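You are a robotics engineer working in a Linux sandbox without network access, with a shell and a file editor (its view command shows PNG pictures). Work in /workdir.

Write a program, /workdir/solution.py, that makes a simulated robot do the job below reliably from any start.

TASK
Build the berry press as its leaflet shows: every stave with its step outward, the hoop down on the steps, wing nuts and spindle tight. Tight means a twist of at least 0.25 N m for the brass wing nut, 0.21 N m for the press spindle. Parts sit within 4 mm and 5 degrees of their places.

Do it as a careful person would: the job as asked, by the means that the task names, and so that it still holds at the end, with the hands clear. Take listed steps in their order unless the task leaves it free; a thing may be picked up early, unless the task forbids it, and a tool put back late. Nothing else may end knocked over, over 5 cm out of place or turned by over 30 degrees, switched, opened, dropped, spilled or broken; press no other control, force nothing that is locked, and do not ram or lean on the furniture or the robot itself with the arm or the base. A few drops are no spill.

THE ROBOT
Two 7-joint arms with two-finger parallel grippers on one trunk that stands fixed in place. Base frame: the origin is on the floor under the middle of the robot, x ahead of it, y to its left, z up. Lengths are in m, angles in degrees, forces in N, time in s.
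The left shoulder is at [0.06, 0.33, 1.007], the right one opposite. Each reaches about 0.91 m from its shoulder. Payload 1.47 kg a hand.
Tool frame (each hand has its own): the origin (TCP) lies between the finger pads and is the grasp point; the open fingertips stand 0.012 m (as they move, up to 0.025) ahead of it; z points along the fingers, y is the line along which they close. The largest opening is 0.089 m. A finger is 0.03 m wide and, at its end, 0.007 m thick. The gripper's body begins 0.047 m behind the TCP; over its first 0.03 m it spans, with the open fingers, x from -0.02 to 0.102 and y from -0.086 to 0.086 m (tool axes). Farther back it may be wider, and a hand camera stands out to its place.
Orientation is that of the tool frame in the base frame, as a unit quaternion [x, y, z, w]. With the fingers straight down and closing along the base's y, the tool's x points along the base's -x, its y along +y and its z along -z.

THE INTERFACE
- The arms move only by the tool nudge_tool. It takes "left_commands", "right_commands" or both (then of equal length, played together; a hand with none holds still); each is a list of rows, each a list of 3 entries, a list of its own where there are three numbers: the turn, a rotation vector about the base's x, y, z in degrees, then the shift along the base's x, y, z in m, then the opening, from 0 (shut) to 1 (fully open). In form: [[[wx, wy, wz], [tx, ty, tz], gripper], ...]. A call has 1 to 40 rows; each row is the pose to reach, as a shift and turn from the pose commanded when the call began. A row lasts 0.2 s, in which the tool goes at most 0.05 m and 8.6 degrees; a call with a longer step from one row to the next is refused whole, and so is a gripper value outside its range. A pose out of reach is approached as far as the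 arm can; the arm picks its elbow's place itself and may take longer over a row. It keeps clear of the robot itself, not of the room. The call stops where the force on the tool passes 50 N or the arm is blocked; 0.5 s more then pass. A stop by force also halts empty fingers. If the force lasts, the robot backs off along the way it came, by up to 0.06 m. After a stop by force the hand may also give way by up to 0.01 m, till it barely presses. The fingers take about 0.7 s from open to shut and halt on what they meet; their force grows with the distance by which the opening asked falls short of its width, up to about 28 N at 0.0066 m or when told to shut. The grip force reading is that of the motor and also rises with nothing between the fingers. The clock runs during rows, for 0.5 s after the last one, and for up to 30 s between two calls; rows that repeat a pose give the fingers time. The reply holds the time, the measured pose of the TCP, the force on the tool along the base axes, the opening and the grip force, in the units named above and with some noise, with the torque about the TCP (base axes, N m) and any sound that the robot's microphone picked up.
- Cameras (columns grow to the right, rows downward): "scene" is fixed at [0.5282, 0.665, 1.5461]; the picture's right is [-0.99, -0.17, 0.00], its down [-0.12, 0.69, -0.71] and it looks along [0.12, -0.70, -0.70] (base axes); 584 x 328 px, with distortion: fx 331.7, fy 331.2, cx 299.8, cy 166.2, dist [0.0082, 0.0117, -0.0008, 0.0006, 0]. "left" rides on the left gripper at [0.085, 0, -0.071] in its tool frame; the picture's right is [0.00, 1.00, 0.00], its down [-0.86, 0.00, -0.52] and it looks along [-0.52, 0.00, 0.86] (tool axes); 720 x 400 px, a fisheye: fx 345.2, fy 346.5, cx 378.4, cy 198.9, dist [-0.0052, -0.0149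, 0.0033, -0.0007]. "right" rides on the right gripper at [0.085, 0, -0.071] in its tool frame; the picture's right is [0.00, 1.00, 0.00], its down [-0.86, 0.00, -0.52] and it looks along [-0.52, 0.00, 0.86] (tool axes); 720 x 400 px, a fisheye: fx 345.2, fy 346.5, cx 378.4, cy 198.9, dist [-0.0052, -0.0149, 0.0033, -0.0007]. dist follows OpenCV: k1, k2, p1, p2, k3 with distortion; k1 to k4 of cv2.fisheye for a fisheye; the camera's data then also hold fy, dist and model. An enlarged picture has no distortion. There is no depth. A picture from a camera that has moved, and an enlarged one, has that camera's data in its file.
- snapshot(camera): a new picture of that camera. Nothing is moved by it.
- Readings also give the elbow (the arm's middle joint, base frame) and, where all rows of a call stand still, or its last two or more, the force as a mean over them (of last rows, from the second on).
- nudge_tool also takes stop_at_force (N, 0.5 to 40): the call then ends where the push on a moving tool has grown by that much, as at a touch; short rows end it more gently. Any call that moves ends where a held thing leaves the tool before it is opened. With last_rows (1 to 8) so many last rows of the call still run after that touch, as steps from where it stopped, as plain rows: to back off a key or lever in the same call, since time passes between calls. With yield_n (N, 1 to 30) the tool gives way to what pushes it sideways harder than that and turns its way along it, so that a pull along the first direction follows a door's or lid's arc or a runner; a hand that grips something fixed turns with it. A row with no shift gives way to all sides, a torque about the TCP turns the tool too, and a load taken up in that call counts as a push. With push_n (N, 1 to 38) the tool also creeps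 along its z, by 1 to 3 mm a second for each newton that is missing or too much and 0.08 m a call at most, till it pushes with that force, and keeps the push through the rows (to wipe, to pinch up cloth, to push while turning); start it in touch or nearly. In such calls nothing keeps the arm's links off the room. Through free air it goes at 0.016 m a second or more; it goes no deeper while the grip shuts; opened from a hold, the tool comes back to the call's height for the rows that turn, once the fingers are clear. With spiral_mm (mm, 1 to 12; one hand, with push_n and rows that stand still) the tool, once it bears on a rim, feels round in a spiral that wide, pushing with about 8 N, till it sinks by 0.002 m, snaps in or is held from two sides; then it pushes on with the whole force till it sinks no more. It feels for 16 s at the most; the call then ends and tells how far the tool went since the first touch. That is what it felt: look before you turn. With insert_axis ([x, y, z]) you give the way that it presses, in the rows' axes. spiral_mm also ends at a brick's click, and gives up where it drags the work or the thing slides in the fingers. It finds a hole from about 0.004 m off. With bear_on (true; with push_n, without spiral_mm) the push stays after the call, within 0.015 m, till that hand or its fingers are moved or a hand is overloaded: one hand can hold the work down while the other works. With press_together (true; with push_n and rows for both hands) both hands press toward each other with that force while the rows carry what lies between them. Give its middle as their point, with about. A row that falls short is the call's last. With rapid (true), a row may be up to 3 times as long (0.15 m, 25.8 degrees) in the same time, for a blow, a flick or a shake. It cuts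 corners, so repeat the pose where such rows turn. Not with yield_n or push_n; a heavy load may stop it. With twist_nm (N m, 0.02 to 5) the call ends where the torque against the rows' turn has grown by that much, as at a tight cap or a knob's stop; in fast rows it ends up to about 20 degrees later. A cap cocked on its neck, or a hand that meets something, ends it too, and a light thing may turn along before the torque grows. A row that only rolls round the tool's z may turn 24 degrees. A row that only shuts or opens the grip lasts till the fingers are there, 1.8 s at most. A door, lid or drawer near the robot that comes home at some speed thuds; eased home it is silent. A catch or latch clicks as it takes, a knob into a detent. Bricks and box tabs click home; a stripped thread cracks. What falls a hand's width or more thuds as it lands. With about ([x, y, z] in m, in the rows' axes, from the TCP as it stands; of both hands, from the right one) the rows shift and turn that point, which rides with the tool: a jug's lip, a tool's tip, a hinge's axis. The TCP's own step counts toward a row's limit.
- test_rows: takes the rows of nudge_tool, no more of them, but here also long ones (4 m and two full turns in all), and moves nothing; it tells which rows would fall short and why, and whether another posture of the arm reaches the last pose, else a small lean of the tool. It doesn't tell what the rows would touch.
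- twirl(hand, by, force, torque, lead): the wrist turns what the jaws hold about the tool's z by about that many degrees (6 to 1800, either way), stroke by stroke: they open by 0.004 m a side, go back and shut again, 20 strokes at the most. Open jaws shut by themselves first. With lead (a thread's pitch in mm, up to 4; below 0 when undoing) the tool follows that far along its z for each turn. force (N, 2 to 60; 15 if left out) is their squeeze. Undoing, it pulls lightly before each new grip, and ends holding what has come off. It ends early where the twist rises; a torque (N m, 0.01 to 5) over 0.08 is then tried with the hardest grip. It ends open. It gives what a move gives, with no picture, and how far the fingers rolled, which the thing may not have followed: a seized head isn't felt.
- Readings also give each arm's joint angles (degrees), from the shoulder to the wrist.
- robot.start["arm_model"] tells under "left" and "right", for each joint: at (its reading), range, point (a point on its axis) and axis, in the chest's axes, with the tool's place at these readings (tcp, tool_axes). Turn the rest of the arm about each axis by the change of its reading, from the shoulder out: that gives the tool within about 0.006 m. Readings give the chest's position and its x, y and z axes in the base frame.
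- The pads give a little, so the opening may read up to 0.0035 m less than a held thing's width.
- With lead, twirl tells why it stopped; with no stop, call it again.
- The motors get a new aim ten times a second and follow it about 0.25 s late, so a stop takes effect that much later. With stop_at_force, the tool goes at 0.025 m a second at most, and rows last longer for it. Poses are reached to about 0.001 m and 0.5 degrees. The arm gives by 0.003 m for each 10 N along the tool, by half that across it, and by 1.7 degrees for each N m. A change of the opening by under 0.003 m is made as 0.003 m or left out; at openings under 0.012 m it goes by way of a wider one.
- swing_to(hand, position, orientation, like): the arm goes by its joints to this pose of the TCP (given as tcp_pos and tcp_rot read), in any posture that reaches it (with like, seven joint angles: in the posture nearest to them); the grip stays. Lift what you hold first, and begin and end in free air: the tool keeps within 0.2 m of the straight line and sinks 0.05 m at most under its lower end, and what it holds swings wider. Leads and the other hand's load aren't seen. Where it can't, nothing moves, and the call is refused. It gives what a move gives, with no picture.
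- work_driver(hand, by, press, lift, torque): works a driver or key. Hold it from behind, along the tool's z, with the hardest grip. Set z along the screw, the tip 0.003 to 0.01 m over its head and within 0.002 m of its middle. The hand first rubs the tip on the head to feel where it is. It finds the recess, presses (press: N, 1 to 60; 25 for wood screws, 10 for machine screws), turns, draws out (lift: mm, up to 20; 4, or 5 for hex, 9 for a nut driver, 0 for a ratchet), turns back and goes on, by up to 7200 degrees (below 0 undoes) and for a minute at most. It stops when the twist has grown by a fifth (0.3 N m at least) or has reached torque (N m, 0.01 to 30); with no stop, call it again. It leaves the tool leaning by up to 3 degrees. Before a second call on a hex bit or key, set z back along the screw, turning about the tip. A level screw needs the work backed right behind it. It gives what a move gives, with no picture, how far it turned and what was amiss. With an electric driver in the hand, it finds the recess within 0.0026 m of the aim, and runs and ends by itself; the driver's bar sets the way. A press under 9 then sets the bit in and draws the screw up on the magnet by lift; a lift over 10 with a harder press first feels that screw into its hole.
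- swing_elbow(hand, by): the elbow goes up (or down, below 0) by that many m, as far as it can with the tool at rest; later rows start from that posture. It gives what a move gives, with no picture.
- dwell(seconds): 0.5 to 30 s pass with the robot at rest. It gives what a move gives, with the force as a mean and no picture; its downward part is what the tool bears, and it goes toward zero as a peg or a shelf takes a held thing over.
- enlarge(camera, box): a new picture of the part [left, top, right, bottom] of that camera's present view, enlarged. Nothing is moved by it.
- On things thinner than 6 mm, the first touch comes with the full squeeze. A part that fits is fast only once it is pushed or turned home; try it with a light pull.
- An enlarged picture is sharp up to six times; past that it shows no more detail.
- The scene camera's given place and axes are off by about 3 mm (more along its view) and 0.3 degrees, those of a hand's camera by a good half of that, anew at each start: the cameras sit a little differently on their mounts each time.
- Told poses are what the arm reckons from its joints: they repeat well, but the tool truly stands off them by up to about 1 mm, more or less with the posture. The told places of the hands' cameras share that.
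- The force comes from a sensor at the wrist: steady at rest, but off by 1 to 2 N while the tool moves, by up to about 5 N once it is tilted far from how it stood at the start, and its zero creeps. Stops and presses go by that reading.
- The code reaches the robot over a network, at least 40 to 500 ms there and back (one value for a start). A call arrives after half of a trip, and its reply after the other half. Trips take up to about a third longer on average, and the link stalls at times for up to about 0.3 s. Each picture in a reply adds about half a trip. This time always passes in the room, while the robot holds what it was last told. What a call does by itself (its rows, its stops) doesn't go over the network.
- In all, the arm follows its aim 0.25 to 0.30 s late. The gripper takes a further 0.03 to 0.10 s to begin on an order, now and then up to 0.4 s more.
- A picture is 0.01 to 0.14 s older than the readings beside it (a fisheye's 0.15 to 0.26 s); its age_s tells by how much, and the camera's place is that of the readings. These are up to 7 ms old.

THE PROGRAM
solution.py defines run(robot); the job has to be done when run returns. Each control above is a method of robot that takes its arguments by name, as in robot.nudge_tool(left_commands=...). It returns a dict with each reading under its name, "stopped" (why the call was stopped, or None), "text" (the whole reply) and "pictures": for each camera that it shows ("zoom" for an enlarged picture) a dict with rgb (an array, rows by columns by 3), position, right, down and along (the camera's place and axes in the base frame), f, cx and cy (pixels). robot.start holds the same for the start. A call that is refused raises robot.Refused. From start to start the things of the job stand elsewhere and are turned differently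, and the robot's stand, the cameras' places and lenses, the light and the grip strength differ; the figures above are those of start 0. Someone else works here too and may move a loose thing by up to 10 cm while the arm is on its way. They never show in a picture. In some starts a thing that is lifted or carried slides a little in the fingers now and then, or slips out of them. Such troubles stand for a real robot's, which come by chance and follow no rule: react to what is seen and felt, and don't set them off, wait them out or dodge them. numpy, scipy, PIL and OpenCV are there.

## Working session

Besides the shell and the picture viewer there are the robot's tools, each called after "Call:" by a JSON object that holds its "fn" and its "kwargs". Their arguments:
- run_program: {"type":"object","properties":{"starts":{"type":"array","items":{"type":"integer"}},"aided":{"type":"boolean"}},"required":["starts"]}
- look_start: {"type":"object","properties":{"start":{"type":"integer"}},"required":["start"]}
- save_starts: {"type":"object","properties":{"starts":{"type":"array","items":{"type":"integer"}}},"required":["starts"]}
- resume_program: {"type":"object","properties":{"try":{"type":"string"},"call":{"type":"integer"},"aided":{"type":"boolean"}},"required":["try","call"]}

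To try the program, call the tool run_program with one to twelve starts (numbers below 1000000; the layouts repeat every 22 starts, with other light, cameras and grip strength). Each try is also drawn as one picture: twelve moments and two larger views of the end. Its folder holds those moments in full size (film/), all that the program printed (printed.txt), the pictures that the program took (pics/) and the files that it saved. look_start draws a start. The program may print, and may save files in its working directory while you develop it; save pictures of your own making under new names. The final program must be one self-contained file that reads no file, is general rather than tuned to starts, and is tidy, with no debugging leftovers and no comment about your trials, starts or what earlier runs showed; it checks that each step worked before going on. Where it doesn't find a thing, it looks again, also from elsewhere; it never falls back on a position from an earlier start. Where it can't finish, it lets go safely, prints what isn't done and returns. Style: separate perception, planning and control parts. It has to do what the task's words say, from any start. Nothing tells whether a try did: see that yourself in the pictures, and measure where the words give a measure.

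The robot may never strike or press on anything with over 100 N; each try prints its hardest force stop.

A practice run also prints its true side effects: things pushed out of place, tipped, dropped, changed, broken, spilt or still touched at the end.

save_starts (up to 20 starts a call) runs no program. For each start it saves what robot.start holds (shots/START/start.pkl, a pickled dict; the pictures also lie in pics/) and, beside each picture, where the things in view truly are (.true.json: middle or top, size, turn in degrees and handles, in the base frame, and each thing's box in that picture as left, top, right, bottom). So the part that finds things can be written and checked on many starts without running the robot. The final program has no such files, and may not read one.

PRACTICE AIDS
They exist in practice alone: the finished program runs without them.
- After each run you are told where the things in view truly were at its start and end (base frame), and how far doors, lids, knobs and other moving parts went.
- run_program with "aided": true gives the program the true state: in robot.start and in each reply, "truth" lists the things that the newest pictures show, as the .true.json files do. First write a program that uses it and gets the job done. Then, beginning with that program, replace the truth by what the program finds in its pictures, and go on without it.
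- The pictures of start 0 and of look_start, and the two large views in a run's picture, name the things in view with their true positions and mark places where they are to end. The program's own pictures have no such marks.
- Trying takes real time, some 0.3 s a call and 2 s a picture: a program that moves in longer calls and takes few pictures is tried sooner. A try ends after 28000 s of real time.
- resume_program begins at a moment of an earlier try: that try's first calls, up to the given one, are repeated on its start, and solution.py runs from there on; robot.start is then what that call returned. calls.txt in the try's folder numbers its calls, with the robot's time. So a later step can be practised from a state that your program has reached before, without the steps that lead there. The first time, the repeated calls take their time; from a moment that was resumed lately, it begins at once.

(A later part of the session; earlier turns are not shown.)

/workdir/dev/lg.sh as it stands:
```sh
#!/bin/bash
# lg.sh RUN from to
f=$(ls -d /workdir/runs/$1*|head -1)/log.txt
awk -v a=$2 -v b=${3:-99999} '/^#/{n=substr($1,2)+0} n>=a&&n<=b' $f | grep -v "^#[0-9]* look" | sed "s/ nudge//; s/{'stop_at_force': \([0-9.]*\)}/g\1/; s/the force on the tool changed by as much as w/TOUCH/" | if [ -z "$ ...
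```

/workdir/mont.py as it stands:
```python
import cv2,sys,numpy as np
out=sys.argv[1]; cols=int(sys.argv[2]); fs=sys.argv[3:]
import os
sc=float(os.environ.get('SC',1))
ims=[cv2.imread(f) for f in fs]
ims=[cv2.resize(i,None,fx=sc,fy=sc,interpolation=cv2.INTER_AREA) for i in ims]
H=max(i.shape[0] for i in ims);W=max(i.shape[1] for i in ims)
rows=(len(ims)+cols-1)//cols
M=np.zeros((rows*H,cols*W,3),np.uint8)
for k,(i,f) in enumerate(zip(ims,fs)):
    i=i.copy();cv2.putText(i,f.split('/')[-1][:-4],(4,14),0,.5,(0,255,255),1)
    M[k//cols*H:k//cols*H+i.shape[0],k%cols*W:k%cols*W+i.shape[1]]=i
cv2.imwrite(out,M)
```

```bash
cd /workdir && W=190 dev/lg.sh 020_start49 42 70 | grep -v "^#4[7-9]\|^#5[0-7]"; echo; W=220 dev/lg.sh 020_start49 250 272; cd runs/020_start49; SC=.6 python ../../mont.py ../../tmp/m.png 3 o046_track.jpg o061_register.jpg o254_held.jpg o257_held.jpg o260_held.jpg; ls o25* o26*
```

```text
#42 t98 r 5  (563.2 96.2 849.0 y52.0 t29.3) F 0.0 -0.2 -0.1 w29.6 j7 13  
#43 t103 r 18  (498.5 111.9 1051.1 y0.1 t41.6) F -0.2 0.0 0.0 w88.8 j7 83  
#45 t107 r 10  (604.4 -18.0 1053.3 y-0.2 t34.4) F -0.2 0.1 0.2 w88.8 j7 57  
    TRACK pan * (622.7 57.0 739.9 y-52.8 t0.4) moved 0.3 -0.1 -0.6 like 0.64 TRUTH d -0.0 -1.2 0.4 dyaw 6.2 tilt 0
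== SAVE 46 draw_pan_near  real 902 cpu 80
    held beam (659.2 249.7 763.0 y179.9 t0.2) moved -0.0 0.4 -1.8 rot -0.0 0.1 0.2 score 0.97 TRUTH d -0.8 0.7 -1.0 dyaw -0.1 tilt 0
== SAVE 53 lay_beam_aside  real 931 cpu 81
    refit stave (609.1 327.7 746.8 y8.9 t0.1) moved -0.9 1.7 0.0 rot -0.0 -0.0 0.7 score 0.88 TRUTH d -0.8 0.7 -0.7 dyaw -0.1 tilt 0
#58 t142 l 2  (609.0 327.6 833.5 y9.1 t0.2) F -0.1 0.4 0.0 w14.1 j7 9  
#59 t145 l 6  (608.9 327.9 873.7 y9.1 t0.2) F -0.4 0.6 -0.5 w14.1 j7 9  
#60 t148 l 12  (664.9 112.0 889.2 y-37.8 t0.0) F -0.5 0.5 -0.2 w14.1 j7 -14  
    register pan (622.6 58.5 739.6 y-52.8 t0.0) moved -0.0 1.4 -0.3 rot 0.0 0.0 0.0 score 0.63 TRUTH d 0.1 -0.3 0.1 dyaw 6.2 tilt 0
    held stave (665.5 111.7 801.8 y-37.8 t0.2) moved 0.2 -0.0 -0.6 rot -0.2 -0.2 0.0 score 0.81 TRUTH d -0.6 0.8 1.3 dyaw 0.2 tilt 0
#62 t151 l 2  (664.7 113.0 889.1 y-37.8 t0.0) F -0.6 0.6 -0.2 w14.1 j7 -14  
#63 t154 l 14 g5 (664.8 112.7 866.3 y-37.8 t0.1) F 0.0 0.5 0.2 w14.1 j7 -14  TOUCH
#64 t172 l 3 {'push_n': 8, 'spiral_mm': 4} (666.1 107.0 862.7 y-38.3 t2.5) F 7.4 2.7 5.2 w14.1 j7 -13  
   TEXT the left tool went since the first touch: [0.0013, -0.0056, -0.0034]
#65 t174 l 5  (659.6 103.7 882.9 y-38.3 t0.6) F -0.4 0.5 -0.1 w14.1 j7 -13 e -6.5 -3.3 -7.1 SHORT J 14 38 10 77 -8 65 -13 
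#66 t176 l 6  (664.5 112.7 889.8 y-37.8 t0.3) F -0.2 0.6 0.2 w14.1 j7 -14  
    register pan (622.5 58.6 739.5 y-52.8 t0.0) moved -0.1 0.1 -0.1 rot 0.0 0.0 -0.0 score 0.63 TRUTH d -0.0 -0.2 0.0 dyaw 6.2 tilt 0
    held stave (665.2 112.9 802.3 y-37.8 t0.2) moved 0.1 0.1 -0.1 rot -0.0 -0.0 0.0 score 0.81 TRUTH d 0.1 0.8 -0.2 dyaw 0.2 tilt 1
#68 t179 l 2  (664.5 112.7 889.8 y-37.8 t0.3) F -0.1 0.6 0.2 w14.1 j7 -14  
#69 t182 l 14 g5 (664.8 112.8 865.3 y-37.8 t0.3) F -0.1 1.0 0.5 w14.1 j7 -14  TOUCH
#70 t199 l 3 {'push_n': 8, 'spiral_mm': 4} (665.3 112.7 865.2 y-38.9 t0.1) F -2.6 0.2 9.3 w14.1 j7 -15  
   TEXT the left tool went since the first touch: [0.0003, 0.0003, -0.0003]

#250 t730 r 2  (562.7 -128.9 835.1 y0.2 t7.6) F 0.3 -0.4 -0.5 w14.1 j7 26  
#251 t732 r 6  (562.5 -129.1 875.1 y0.2 t7.6) F 0.3 -0.6 -1.0 w8.0 j7 26  
#252 t736 r 11  (645.7 -8.0 974.9 y16.6 t7.3) F 0.3 -0.1 -1.1 w8.0 j7 15  
#253 t741 r 18 g7 (644.6 -7.6 890.1 y16.6 t7.4) F 0.5 -0.4 -0.9 w8.0 j7 16  
    register pan (622.7 57.4 739.8 y-58.6 t0.0) moved 0.5 -0.2 -0.0 rot 0.0 0.0 -0.1 score 0.91 TRUTH d -0.4 -0.5 0.3 dyaw 0.4 tilt 0
    held stave (656.9 -4.8 795.8 y-163.4 t8.0) moved 8.3 2.7 -7.5 rot 1.5 -7.9 -0.0 score 0.70 TRUTH d 7.8 4.1 20.7 dyaw -0.4 tilt 2
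#255 t747 r 9  (642.7 -10.0 982.3 y16.4 t1.0) F 0.4 -0.1 -1.3 w8.0 j7 14  
#256 t750 r 18 g7 (643.2 -10.0 952.0 y16.4 t0.9) F 0.3 -0.6 0.1 w8.0 j7 14  TOUCH
#257 t752 r 5  (641.7 -9.4 983.2 y16.4 t1.1) F 0.4 -0.1 -1.0 w8.0 j7 14  
    register pan (622.5 57.3 739.7 y-58.5 t0.0) moved -0.2 -0.1 -0.1 rot 0.0 0.0 0.0 score 0.92 TRUTH d -0.6 -0.6 0.2 dyaw 0.5 tilt 0
    held stave (674.0 1.2 891.5 y-163.9 t24.3) moved 12.4 3.8 -1.2 rot 6.9 -23.5 -0.3 score 0.65 TRUTH d 22.3 10.1 17.3 dyaw -0.9 tilt 9
#259 t758 r 15  (583.9 -118.7 974.2 y16.9 t25.2) F 0.6 -0.1 -1.1 w8.0 j7 6  
    register pan (622.4 57.4 739.8 y-58.5 t0.0) moved -0.1 0.1 0.0 rot 0.0 0.0 0.0 score 0.69 TRUTH d -0.7 -0.5 0.3 dyaw 0.5 tilt 0
    held stave (576.7 -119.2 876.6 y-163.6 t0.3) moved -0.0 0.1 -0.1 rot -0.0 -0.0 0.0 score 0.46 TRUTH d 26.9 10.7 6.1 dyaw -0.6 tilt 33
#261 t763 r 4  (589.9 -107.4 974.4 y16.9 t25.0) F 0.5 -0.3 -1.1 w8.0 j7 7 e -59.0 -99.2 0.1 SHORT J 20 61 5 21 -0 123 7 
   TEXT right hand out of reach, approached as far as the arm can: row 1 (row 1: the arm is stretched; short by 0.03 m and 0.0 degrees)
#262 t764 r 39 g5 (591.2 -103.4 967.9 y16.9 t25.0) F 0.6 -0.3 -1.1 w8.0 j7 7 e -50.9 -83.7 104.4 SHORT J 21 62 4 20 0 123 7 
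   TEXT right hand out of reach, approached as far as the arm can: row 3 (row 3: the arm is stretched; short by 0.005 m and 0.0 degrees)
#263 t778 r 3 {'push_n': 8, 'spiral_mm': 4} (592.0 -102.8 901.1 y16.9 t25.1) F 0.4 -0.1 -0.9 w8.0 j7 7  
   TEXT right hand out of reach, approached as far as the arm can: row 3 (row 3: joint 4 at its end (1 is at the shoulder); short by 0.0 m and 0.0 degrees)
#264 t779 r 2  (592.0 -102.8 901.2 y16.9 t25.1) F 0.3 -0.1 -0.8 w8.0 j7 7  
#265 t782 r 8  (583.5 -119.2 974.2 y16.8 t25.0) F 0.3 -0.6 -0.9 w8.0 j7 6  
    register pan (622.3 57.6 739.8 y-58.4 t0.0) moved -0.1 0.2 0.0 rot 0.0 0.0 0.1 score 0.67 TRUTH d -0.8 -0.4 0.3 dyaw 0.6 tilt 0
    held stave (576.7 -120.6 876.5 y-163.5 t0.4) moved -0.1 -0.0 -0.1 rot -0.0 0.0 0.0 score 0.40 TRUTH d 27.7 10.7 6.0 dyaw -0.5 tilt 33
#267 t786 r 4  (590.2 -106.3 973.8 y16.7 t24.8) F 0.3 -0.2 -0.7 w8.0 j7 7 e -58.7 -98.3 -0.5 SHORT J 21 60 4 23 0 122 7 
   TEXT right hand out of reach, approached as far as the arm can: row 1 (row 1: the arm is stretched; short by 0.028 m and 0.0 degrees)
#268 t788 r 39 g5 (592.7 -99.3 964.6 y16.7 t24.5) F 0.3 -0.2 -0.6 w8.0 j7 7 e -49.4 -79.9 101.1 SHORT J 21 62 4 21 0 122 7 
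   TEXT right hand out of reach, approached as far as the arm can: row 4 (row 4: the arm is stretched; short by 0.005 m and 0.0 degrees)
#269 t801 r 3 {'push_n': 8, 'spiral_mm': 4} (593.9 -99.2 895.5 y16.7 t24.5) F 0.6 -0.3 -0.7 w8.0 j7 7  
   TEXT right hand out of reach, approached as far as the arm can: row 3 (row 3: joint 4 at its end (1 is at the shoulder); short by 0.0 m and 0.0 degrees)
#270 t803 r 2  (592.4 -99.2 900.4 y16.7 t24.6) F 0.4 -0.4 -0.8 w8.0 j7 7  
!! PRINT 270 Setback: stave 9 did not go in.
#271 t806 r 16  (582.7 -116.6 991.2 y15.8 t21.4) F 0.5 -0.9 -0.2 w8.0 j7 7 e 35.9 194.6 128.5 SHORT J 21 72 4 -4 0 133 7 
   TEXT right hand out of reach, approached as far as the arm can: row 6 (row 6: joint 4 at its end (1 is at the shoulder); short by 0.021 m and 2.0 degrees)
!! PRINT 271 Setback: the hand was held up on its way.
#272 t809 r 12  (583.4 -120.5 990.8 y15.3 t21.9) F 0.2 -0.4 -0.5 w8.0 j7 7 e 36.6 190.7 128.1 SHORT J 20 72 4 -3 0 133 7 
   TEXT right hand out of reach, approached as far as the arm can: row 3 (row 3: joint 4 at its end (1 is at the shoulder); short by 0.035 m and 3.0 degrees)
!! PRINT 272 Setback: the hand was held up on its way.
o254_held.jpg
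o254_register.jpg
o258_held.jpg
o258_register.jpg
o260_held.jpg
o260_register.jpg
o266_held.jpg
o266_register.jpg[ WARN:0@0.051] global loadsave.cpp:275 findDecoder imread_('o257_held.jpg'): can't open/read file: check file path/integrity
Traceback (most recent call last):
  File "/workdir/runs/020_start49/../../mont.py", line 6, in <module>
    ims=[cv2.resize(i,None,fx=sc,fy=sc,interpolation=cv2.INTER_AREA) for i in ims]
         ~~~~~~~~~~^^^^^^^^^^^^^^^^^^^^^^^^^^^^^^^^^^^^^^^^^^^^^^^^^
cv2.error: OpenCV(4.12.0) /io/opencv/modules/imgproc/src/resize.cpp:4208: error: (-215:Assertion failed) !ssize.empty() in function 'resize'
```

```bash
cd /workdir/runs/020_start49; SC=.7 python ../../mont.py ../../tmp/m.png 3 o061_held.jpg o254_held.jpg o258_held.jpg ../020_start45/o190_held.jpg ../020_start45/o193_held.jpg ../020_start45/o200_held.jpg 2>&1 | tail -1; ls ../020_start45/o19* ../020_start45/o20*;  cd /workdir; W=190 dev/lg.sh 020_start45 186 210;  W=230 dev/lg.sh 020_start45 252 272
```

```text
../020_start45/o190_held.jpg
../020_start45/o190_register.jpg
../020_start45/o193_held.jpg
../020_start45/o193_register.jpg
../020_start45/o200_held.jpg
../020_start45/o200_register.jpg
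../020_start45/o202_held.jpg
../020_start45/o202_register.jpg
../020_start45/o204_held.jpg
#186 t491 r 2  (606.7 -275.4 834.1 y0.6 t7.5) F 0.7 -0.1 0.4 w14.1 j7 27  
#187 t493 r 6  (607.4 -275.1 873.7 y0.6 t7.5) F 0.5 -0.2 0.2 w14.1 j7 25  
#188 t498 r 18  (655.6 -88.1 971.7 y44.8 t7.6) F 0.4 -0.2 0.2 w14.1 j7 -8  
#189 t503 r 18 g7 (655.8 -88.0 889.0 y44.8 t7.6) F 0.4 -0.1 0.5 w14.1 j7 -4  
    register pan (602.5 -43.1 739.4 y-60.4 t0.0) moved 0.1 0.3 0.4 rot 0.0 0.0 -0.2 score 0.91 TRUTH d -0.8 -0.7 -0.1 dyaw -0.4 tilt 0
    held stave (655.3 -88.1 786.0 y-135.3 t1.0) moved 3.9 3.7 -16.6 rot 0.9 -0.6 -0.1 score 0.88 TRUTH d 3.9 3.1 2.5 dyaw -0.3 tilt 2
#191 t509 r 10  (651.9 -91.2 988.6 y44.7 t8.2) F 0.4 -0.2 0.2 w14.1 j7 -9  
#192 t514 r 18 g7 (651.8 -90.9 905.4 y44.8 t8.6) F 0.4 -0.1 0.3 w14.1 j7 -4  
    register pan (602.7 -43.1 739.4 y-60.4 t0.0) moved 0.2 0.0 -0.0 rot 0.0 0.0 -0.0 score 0.90 TRUTH d -0.6 -0.7 -0.1 dyaw -0.4 tilt 0
    held stave (650.6 -92.5 802.1 y-135.3 t0.2) moved 0.1 -0.1 -0.4 rot 0.1 -0.1 -0.0 score 0.83 TRUTH d 3.6 2.3 1.6 dyaw -0.3 tilt 3
#194 t516 r 2  (651.8 -90.6 905.6 y44.8 t8.6) F 0.4 0.0 0.3 w14.1 j7 -4  
#195 t518 r 14 g5 (653.3 -89.7 883.7 y44.8 t8.3) F 1.5 1.4 2.5 w8.0 j7 -4  TOUCH
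#196 t536 r 3 {'push_n': 8, 'spiral_mm': 4} (651.8 -88.2 884.1 y45.1 t8.9) F 0.6 -1.2 8.1 w8.0 j7 -4  
   TEXT the right tool went since the first touch: [-0.0011, 0.0017, 0.0001]
#197 t538 r 4  (651.3 -87.1 901.2 y46.1 t8.6) F 0.5 -0.2 -0.2 w8.0 j7 -6 e -0.5 1.1 -4.5 SHORT J -1 56 51 58 -41 90 -6 
#198 t541 r 10  (651.6 -90.7 989.2 y44.8 t8.6) F 0.6 -0.2 -0.1 w8.0 j7 -10  
#199 t546 r 19 g7 (652.6 -90.3 905.6 y44.8 t8.9) F 0.3 0.0 0.0 w8.0 j7 -5  
    register pan (602.2 -43.0 739.5 y-60.4 t0.0) moved -0.5 0.0 0.0 rot 0.0 0.0 -0.0 score 0.89 TRUTH d -1.1 -0.7 -0.0 dyaw -0.4 tilt 0
    held stave (674.5 -68.0 813.5 y-135.8 t23.2) moved 9.4 9.0 6.9 rot 17.1 -16.1 -0.3 score 0.67 TRUTH d 11.5 13.8 10.7 dyaw -0.8 tilt 7
#201 t553 r 15  (590.1 -167.0 973.4 y44.6 t32.2) F 0.6 0.0 0.3 w8.0 j7 -15  
    register pan (602.6 -43.0 739.5 y-60.4 t0.0) moved 0.4 -0.0 0.0 rot 0.0 0.0 0.0 score 0.99 TRUTH d -0.7 -0.7 0.0 dyaw -0.4 tilt 0
    held stave (587.6 -182.7 876.3 y-132.3 t4.9) moved -1.2 -6.4 -0.3 rot -3.5 -3.5 3.1 score 0.55 TRUTH d 11.4 9.3 2.6 dyaw 2.7 tilt 30
!! PRINT 202 Setback: stave 10 did not go in.
#203 t560 r 16  (551.2 -484.9 862.2 y20.2 t32.8) F 0.6 -0.1 0.2 w8.0 j7 -14  
    held stave (538.8 -490.1 765.0 y-159.7 t0.3) moved 0.2 0.0 0.3 rot 0.0 -0.0 -0.0 score 0.32 TRUTH d 14.0 3.0 2.5 dyaw 0.3 tilt 31
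#205 t564 r 2  (552.7 -485.1 862.3 y20.2 t32.8) F 0.8 -0.1 0.0 w8.0 j7 -14  
#206 t567 r 11 g4 (552.7 -485.1 837.6 y20.2 t32.8) F 0.7 -0.5 0.3 w8.0 j7 -13  TOUCH
#207 t569 r 2  (552.9 -485.0 837.9 y20.2 t32.8) F 0.7 -0.4 1.0 w27.9 j7 -13  
#208 t571 r 6  (583.8 -478.4 888.1 y20.2 t32.8) F 0.7 0.0 0.5 w27.9 j7 -16  
#209 t576 r 21  (449.8 -430.8 1049.9 y-0.1 t44.9) F 0.5 -1.2 -0.2 w88.3 j7 -59  
#252 t706 r 14 g7 (561.4 -491.8 772.5 y0.2 t21.4) F 0.7 0.0 0.1 w27.9 j7 5  
#253 t708 r 2  (561.4 -491.6 772.5 y0.2 t21.4) F 0.4 -0.2 0.7 w14.1 j7 5  
#254 t710 r 6  (561.6 -491.6 812.7 y0.0 t21.8) F 0.7 -0.2 -0.6 w14.1 j7 4  
#255 t715 r 18  (540.6 -443.0 818.8 y-20.5 t67.4) F 0.5 -0.9 -0.5 w14.1 j7 159  
    held stave (560.0 -449.8 764.1 y160.1 t0.5) moved 0.3 -0.3 -0.1 rot 0.2 0.2 -0.0 score 0.84 TRUTH d -0.8 -1.2 -0.4 dyaw 1.1 tilt 1
#257 t717 r 2  (540.6 -443.2 818.8 y-19.2 t67.5) F 0.3 -1.0 -0.6 w14.1 j7 159  
#258 t720 r 11 g4 (541.1 -443.0 795.2 y-19.2 t67.5) F 0.6 -0.8 0.4 w14.1 j7 156  TOUCH
#259 t721 r 2  (541.1 -443.0 795.2 y-19.3 t67.6) F 0.4 -0.9 0.1 w27.9 j7 156  
#260 t723 r 5  (540.4 -442.2 855.0 y-19.3 t67.6) F 0.1 -0.9 -0.3 w27.9 j7 165  
#261 t730 r 18  (560.5 -450.1 887.1 y-20.1 t0.3) F 0.4 -0.6 0.1 w60.0 j7 155  
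    refit stave (559.4 -450.5 740.6 y160.0 t0.3) moved -1.0 -0.3 0.0 rot 0.1 -0.0 -0.1 score 0.94 TRUTH d -0.3 -0.5 0.1 dyaw 0.0 tilt 0
#263 t732 r 2  (559.7 -450.1 887.6 y-20.1 t0.3) F 0.5 -0.3 0.3 w27.9 j7 155  
#264 t736 r 14 g7 (559.4 -450.2 828.0 y-20.1 t0.3) F 0.1 -0.5 0.1 w27.9 j7 152  
#265 t738 r 2  (559.6 -450.1 827.2 y-20.1 t0.3) F 0.4 -0.3 0.0 w14.1 j7 152  
#266 t740 r 6  (559.9 -450.4 867.8 y-20.1 t0.3) F 0.6 -0.6 -0.1 w14.1 j7 154  
#267 t766 r 10 g15 (559.7 -449.8 897.3 y-20.1 t0.3) F 0.6 -0.7 -0.2 w14.1 j7 155  
!! PRINT 267 Setback: the robot refused a move: it found no way there; nothing moved.
#268 t792 r 10 g15 (559.7 -450.1 927.1 y-20.1 t0.3) F 0.7 -0.5 -0.2 w14.1 j7 156  
!! PRINT 268 Setback: the robot refused a move: it found no way there; nothing moved.
#269 t822 r 10 g15 (559.4 -449.7 956.9 y-20.1 t0.3) F 0.5 -0.5 0.0 w14.1 j7 158  
!! PRINT 269 Setback: the robot refused a move: it found no way there; nothing moved.
#270 t848 r 10 g15 (559.1 -449.4 987.3 y-20.1 t0.3) F 0.3 -0.3 -0.2 w14.1 j7 162  
!! PRINT 270 Setback: the robot refused a move: it found no way there; nothing moved.
#271 t873 r 9 g15 (557.4 -449.2 1011.6 y-20.2 t0.6) F 0.3 -0.4 -0.6 w14.1 j7 168 e -1.7 0.2 -5.7 SHORT J -175 -51 126 47 -141 -95 168 
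   TEXT right hand out of reach, approached as far as the arm can: row 7 (row 7: joint 1, 6 at its end (1 is at the shoulder); short by 0.006 m and 0.0 degrees)
!! PRINT 271 Setback: the robot refused a move: it found no way there; nothing moved.
#272 t899 r 10 g15 (555.4 -447.6 1018.8 y-20.2 t0.6) F 0.6 -0.5 -0.4 w14.1 j7 168 e -2.0 1.6 -22.8 SHORT J -175 -51 125 46 -141 -96 168 
   TEXT right hand out of reach, approached as far as the arm can: row 4 (row 4: joint 1, 6 at its end (1 is at the shoulder); short by 0.006 m and 0.0 degrees)
!! PRINT 272 Setback: the robot refused a move: it found no way there; nothing moved.
```

View /workdir/tmp/m.png

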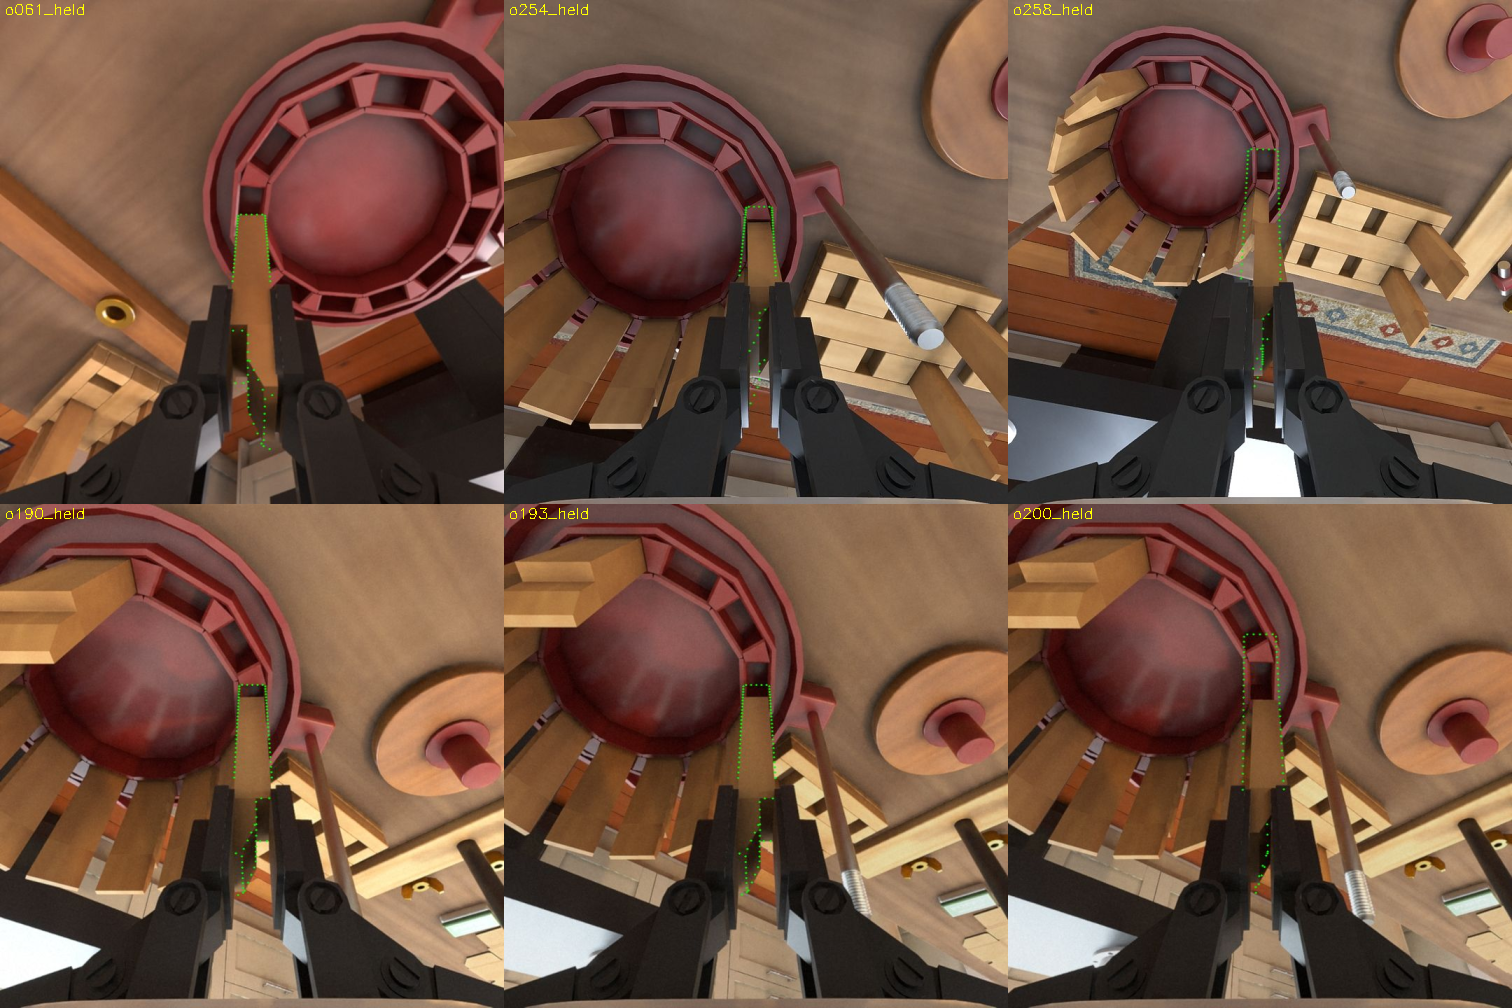

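```bash
cd /workdir; W=190 dev/lg.sh 020_start55 247 252;  W=190 dev/lg.sh 020_start55 274 316 | grep -v "TEXT\|register"; cd runs/020_start55; ls o2[7-9]* o30*|tr '\n' ' '; SC=.55 python ../../mont.py ../../tmp/m.png 3 o252_seated.jpg o28*_held.jpg o284_seated.jpg o29*_refit.jpg o29*_held.jpg o30*_held.jpg
```

```text
    register pan (605.4 74.4 740.0 y-57.7 t0.0) moved 0.3 -0.4 -0.3 rot 0.0 0.0 0.0 score 0.90 TRUTH d 0.4 -1.7 0.5 dyaw 0.3 tilt 0
    held hoop (605.6 74.4 893.4 y-147.9 t0.1) moved 0.0 -0.2 -1.2 rot 0.1 0.1 -0.1 score 0.92 TRUTH d 0.6 -1.6 0.4 dyaw 0.0 tilt 1
#248 t694 l 2  (543.5 35.8 925.9 y-57.9 t0.2) F -0.1 0.3 -1.5 w4.4 j7 -12  
#249 t697 l 10 g5 (543.8 35.4 893.9 y-57.9 t0.2) F -0.2 0.0 -1.4 w4.4 j7 -11  
#250 t698 l 2  (543.7 35.3 894.0 y-57.9 t0.2) F -0.2 0.2 0.1 w18.0 j7 -11  
#251 t700 l 5  (543.3 35.4 954.7 y-57.8 t0.2) F -0.1 0.2 0.0 w18.0 j7 -13  
    register pan (605.4 74.5 739.8 y-57.6 t0.0) moved -0.0 0.1 -0.2 rot 0.0 0.0 0.1 score 0.89 TRUTH d 0.4 -1.6 0.3 dyaw 0.4 tilt 0
    seated hoop (604.8 74.3 843.4 y-149.2 t4.3) moved -0.6 0.4 -18.0 rot -1.8 4.0 -1.3 score 0.68 TRUTH d 3.3 -2.4 4.4 dyaw 0.0 tilt 0
!! PRINT 252 Setback: hoop is not seen in its place.
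#274 t771 r 14 g7 (684.2 -269.2 856.2 y-10.3 t15.1) F 0.0 -0.2 -0.1 w32.0 j7 7  
#275 t772 r 2  (684.2 -269.1 856.3 y-10.3 t15.1) F 0.1 -0.1 0.0 w17.7 j7 7  
#276 t774 r 6  (684.0 -269.5 896.2 y-10.3 t15.1) F 0.0 -0.1 -1.5 w17.7 j7 8  
#277 t780 r 20  (541.4 167.7 1040.7 y32.4 t15.1) F 0.1 0.2 -1.3 w17.7 j7 12  
    held tube (544.3 169.8 935.4 y-147.5 t0.5) moved -0.3 -0.3 0.0 rot -0.3 0.5 0.0 score 0.88 
#279 t782 r 2  (541.6 167.6 1041.6 y32.4 t15.7) F 0.4 0.2 -1.4 w17.7 j7 12  
#280 t791 r 39 g5 (541.9 167.4 891.5 y32.5 t15.6) F 0.4 0.4 -1.4 w17.7 j7 11  
#281 t793 r 7 g5 (542.0 168.5 874.5 y32.4 t15.7) F 0.4 0.3 0.3 w17.7 j7 11  TOUCH
#282 t794 r 2  (542.0 168.4 874.5 y32.4 t15.7) F 0.5 0.0 0.1 w32.0 j7 11  
#283 t796 r 5  (541.6 168.0 934.8 y32.5 t15.6) F 0.3 0.1 0.0 w32.0 j7 12  
    seated tube (545.1 169.7 771.2 y-147.4 t0.5) moved -0.5 -0.7 2.0 rot -0.3 0.5 0.2 score 0.98 
!! PRINT 284 Setback: tube 1 is not seen in its place.
#285 t803 r 22  (479.6 -420.0 1050.1 y0.3 t10.2) F 0.2 -0.1 -0.2 w32.0 j7 -0  
#286 t806 l 13  (449.9 109.9 1050.2 y0.2 t44.8) F 0.0 -0.2 0.0 w88.7 j7 27  
#288 t810 l 10  (542.8 240.5 1051.8 y0.2 t38.9) F 0.0 -0.1 0.1 w88.7 j7 6  
    TRACK tube * (301.0 18.9 757.2 y178.5 t88.9) moved -243.1 -100.6 -63.5 like 0.56 
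#290 t826 l 10  (480.0 419.4 1049.6 y-0.1 t10.2) F -0.1 0.2 0.0 w88.7 j7 -16  
#291 t830 r 15  (739.5 -273.8 915.7 y11.7 t15.1) F 0.1 -0.2 -0.1 w60.0 j7 -25  
    refit tube (743.5 -270.7 751.1 y11.7 t0.1) moved -0.1 2.3 0.0 rot -0.0 -0.0 0.1 score 0.94 
#293 t832 r 2  (739.1 -271.5 916.2 y11.7 t15.2) F -0.1 0.1 0.0 w32.0 j7 -24  
#294 t836 r 14 g7 (739.0 -271.8 856.6 y11.7 t15.2) F 0.1 -0.2 -0.1 w32.0 j7 -27  
#295 t837 r 2  (739.0 -271.8 856.9 y11.7 t15.2) F 0.1 -0.1 0.0 w17.7 j7 -27  
#296 t839 r 6  (739.1 -271.6 896.6 y11.7 t15.2) F 0.0 -0.1 -1.4 w17.7 j7 -25  
#297 t844 r 20  (542.7 165.4 1041.9 y62.3 t15.0) F 0.3 0.4 -1.1 w17.7 j7 -26  
    held tube (543.9 168.9 935.8 y62.4 t0.6) moved -0.2 -0.3 -0.3 rot -0.5 0.2 0.0 score 0.83 
#299 t846 r 2  (543.7 166.0 1041.6 y62.3 t15.7) F 0.2 0.3 -1.0 w17.7 j7 -26  
#300 t851 r 39 g5 (543.9 166.8 975.0 y62.4 t15.7) F 0.3 0.7 0.1 w17.7 j7 -27  TOUCH
#301 t869 r 3 {'push_n': 8, 'spiral_mm': 4} (544.1 166.1 973.3 y61.7 t15.9) F -4.2 0.4 8.7 w16.3 j7 -26  
#302 t872 r 10  (546.1 163.5 1034.6 y61.6 t15.6) F 0.1 0.4 -1.3 w16.3 j7 -24 e 2.0 -2.6 -7.7 SHORT J 55 35 -18 64 17 69 -24 
#303 t874 r 6  (542.6 165.8 1042.2 y62.5 t15.4) F -0.1 0.2 -1.4 w16.3 j7 -24  
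    held tube (544.2 169.3 935.7 y62.5 t0.6) moved -0.1 -0.2 -0.4 rot -0.4 0.2 0.0 score 0.80 
#305 t876 r 2  (542.5 165.8 1041.8 y62.6 t16.1) F 0.0 0.4 -1.1 w16.3 j7 -25  
#306 t881 r 39 g5 (543.4 165.6 975.9 y62.6 t16.1) F -0.1 0.6 0.1 w16.3 j7 -26  TOUCH
#307 t899 r 3 {'push_n': 8, 'spiral_mm': 4} (542.6 164.3 974.6 y63.1 t16.7) F 0.3 3.4 5.7 w16.3 j7 -27  
#308 t901 r 10  (542.9 161.1 1036.1 y63.1 t16.0) F -0.1 0.4 -1.0 w16.3 j7 -25 e 0.3 -3.2 -6.5 SHORT J 53 33 -14 66 14 68 -25 
#309 t904 r 6  (541.9 165.6 1042.1 y62.6 t16.0) F -0.2 0.4 -1.2 w16.3 j7 -24  
    held tube (546.5 173.7 940.4 y62.7 t1.6) moved 1.9 2.4 4.7 rot 1.5 -0.7 0.0 score 0.87 
#311 t909 r 6  (541.7 165.1 1037.8 y62.7 t14.1) F -0.2 0.2 -1.6 w16.3 j7 -23  
    held tube (545.1 170.0 936.1 y62.6 t0.2) moved -0.1 -0.1 0.3 rot 0.1 -0.0 0.0 score 0.85 
#313 t911 r 2  (541.9 164.8 1037.9 y62.7 t14.1) F 0.0 0.3 -1.2 w16.3 j7 -23  
#314 t916 r 39 g5 (542.0 165.6 975.1 y62.7 t14.1) F -0.2 0.7 0.2 w16.3 j7 -24  TOUCH
#315 t933 r 3 {'push_n': 8, 'spiral_mm': 4} (544.4 164.0 973.9 y63.1 t14.9) F -6.1 11.0 6.1 w16.8 j7 -26  
#316 t936 r 9  (551.7 152.6 1031.8 y62.6 t13.6) F -0.1 0.4 -1.3 w16.3 j7 -24 e 7.3 -11.4 -6.0 SHORT J 49 35 -10 62 12 71 -24 
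!! PRINT 316 Setback: tube 1 did not go in.
!! PRINT 316 Stopped, because there is no room to put the tube down. Not done: tube 1, tube 2, beam, wing nut 1, wing nut 2, spindle.
o270_register.jpg o270_seated.jpg o272_refit.jpg o278_held.jpg o278_register.jpg o284_register.jpg o284_seated.jpg o289_track.jpg o292_refit.jpg o298_held.jpg o298_register.jpg o304_held.jpg o304_register.jpg [ WARN:0@0.068] global loadsave.cpp:275 findDecoder imread_('o28*_held.jpg'): can't open/read file: check file path/integrity
Traceback (most recent call last):
  File "/workdir/runs/020_start55/../../mont.py", line 6, in <module>
    ims=[cv2.resize(i,None,fx=sc,fy=sc,interpolation=cv2.INTER_AREA) for i in ims]
         ~~~~~~~~~~^^^^^^^^^^^^^^^^^^^^^^^^^^^^^^^^^^^^^^^^^^^^^^^^^
cv2.error: OpenCV(4.12.0) /io/opencv/modules/imgproc/src/resize.cpp:4208: error: (-215:Assertion failed) !ssize.empty() in function 'resize'
```

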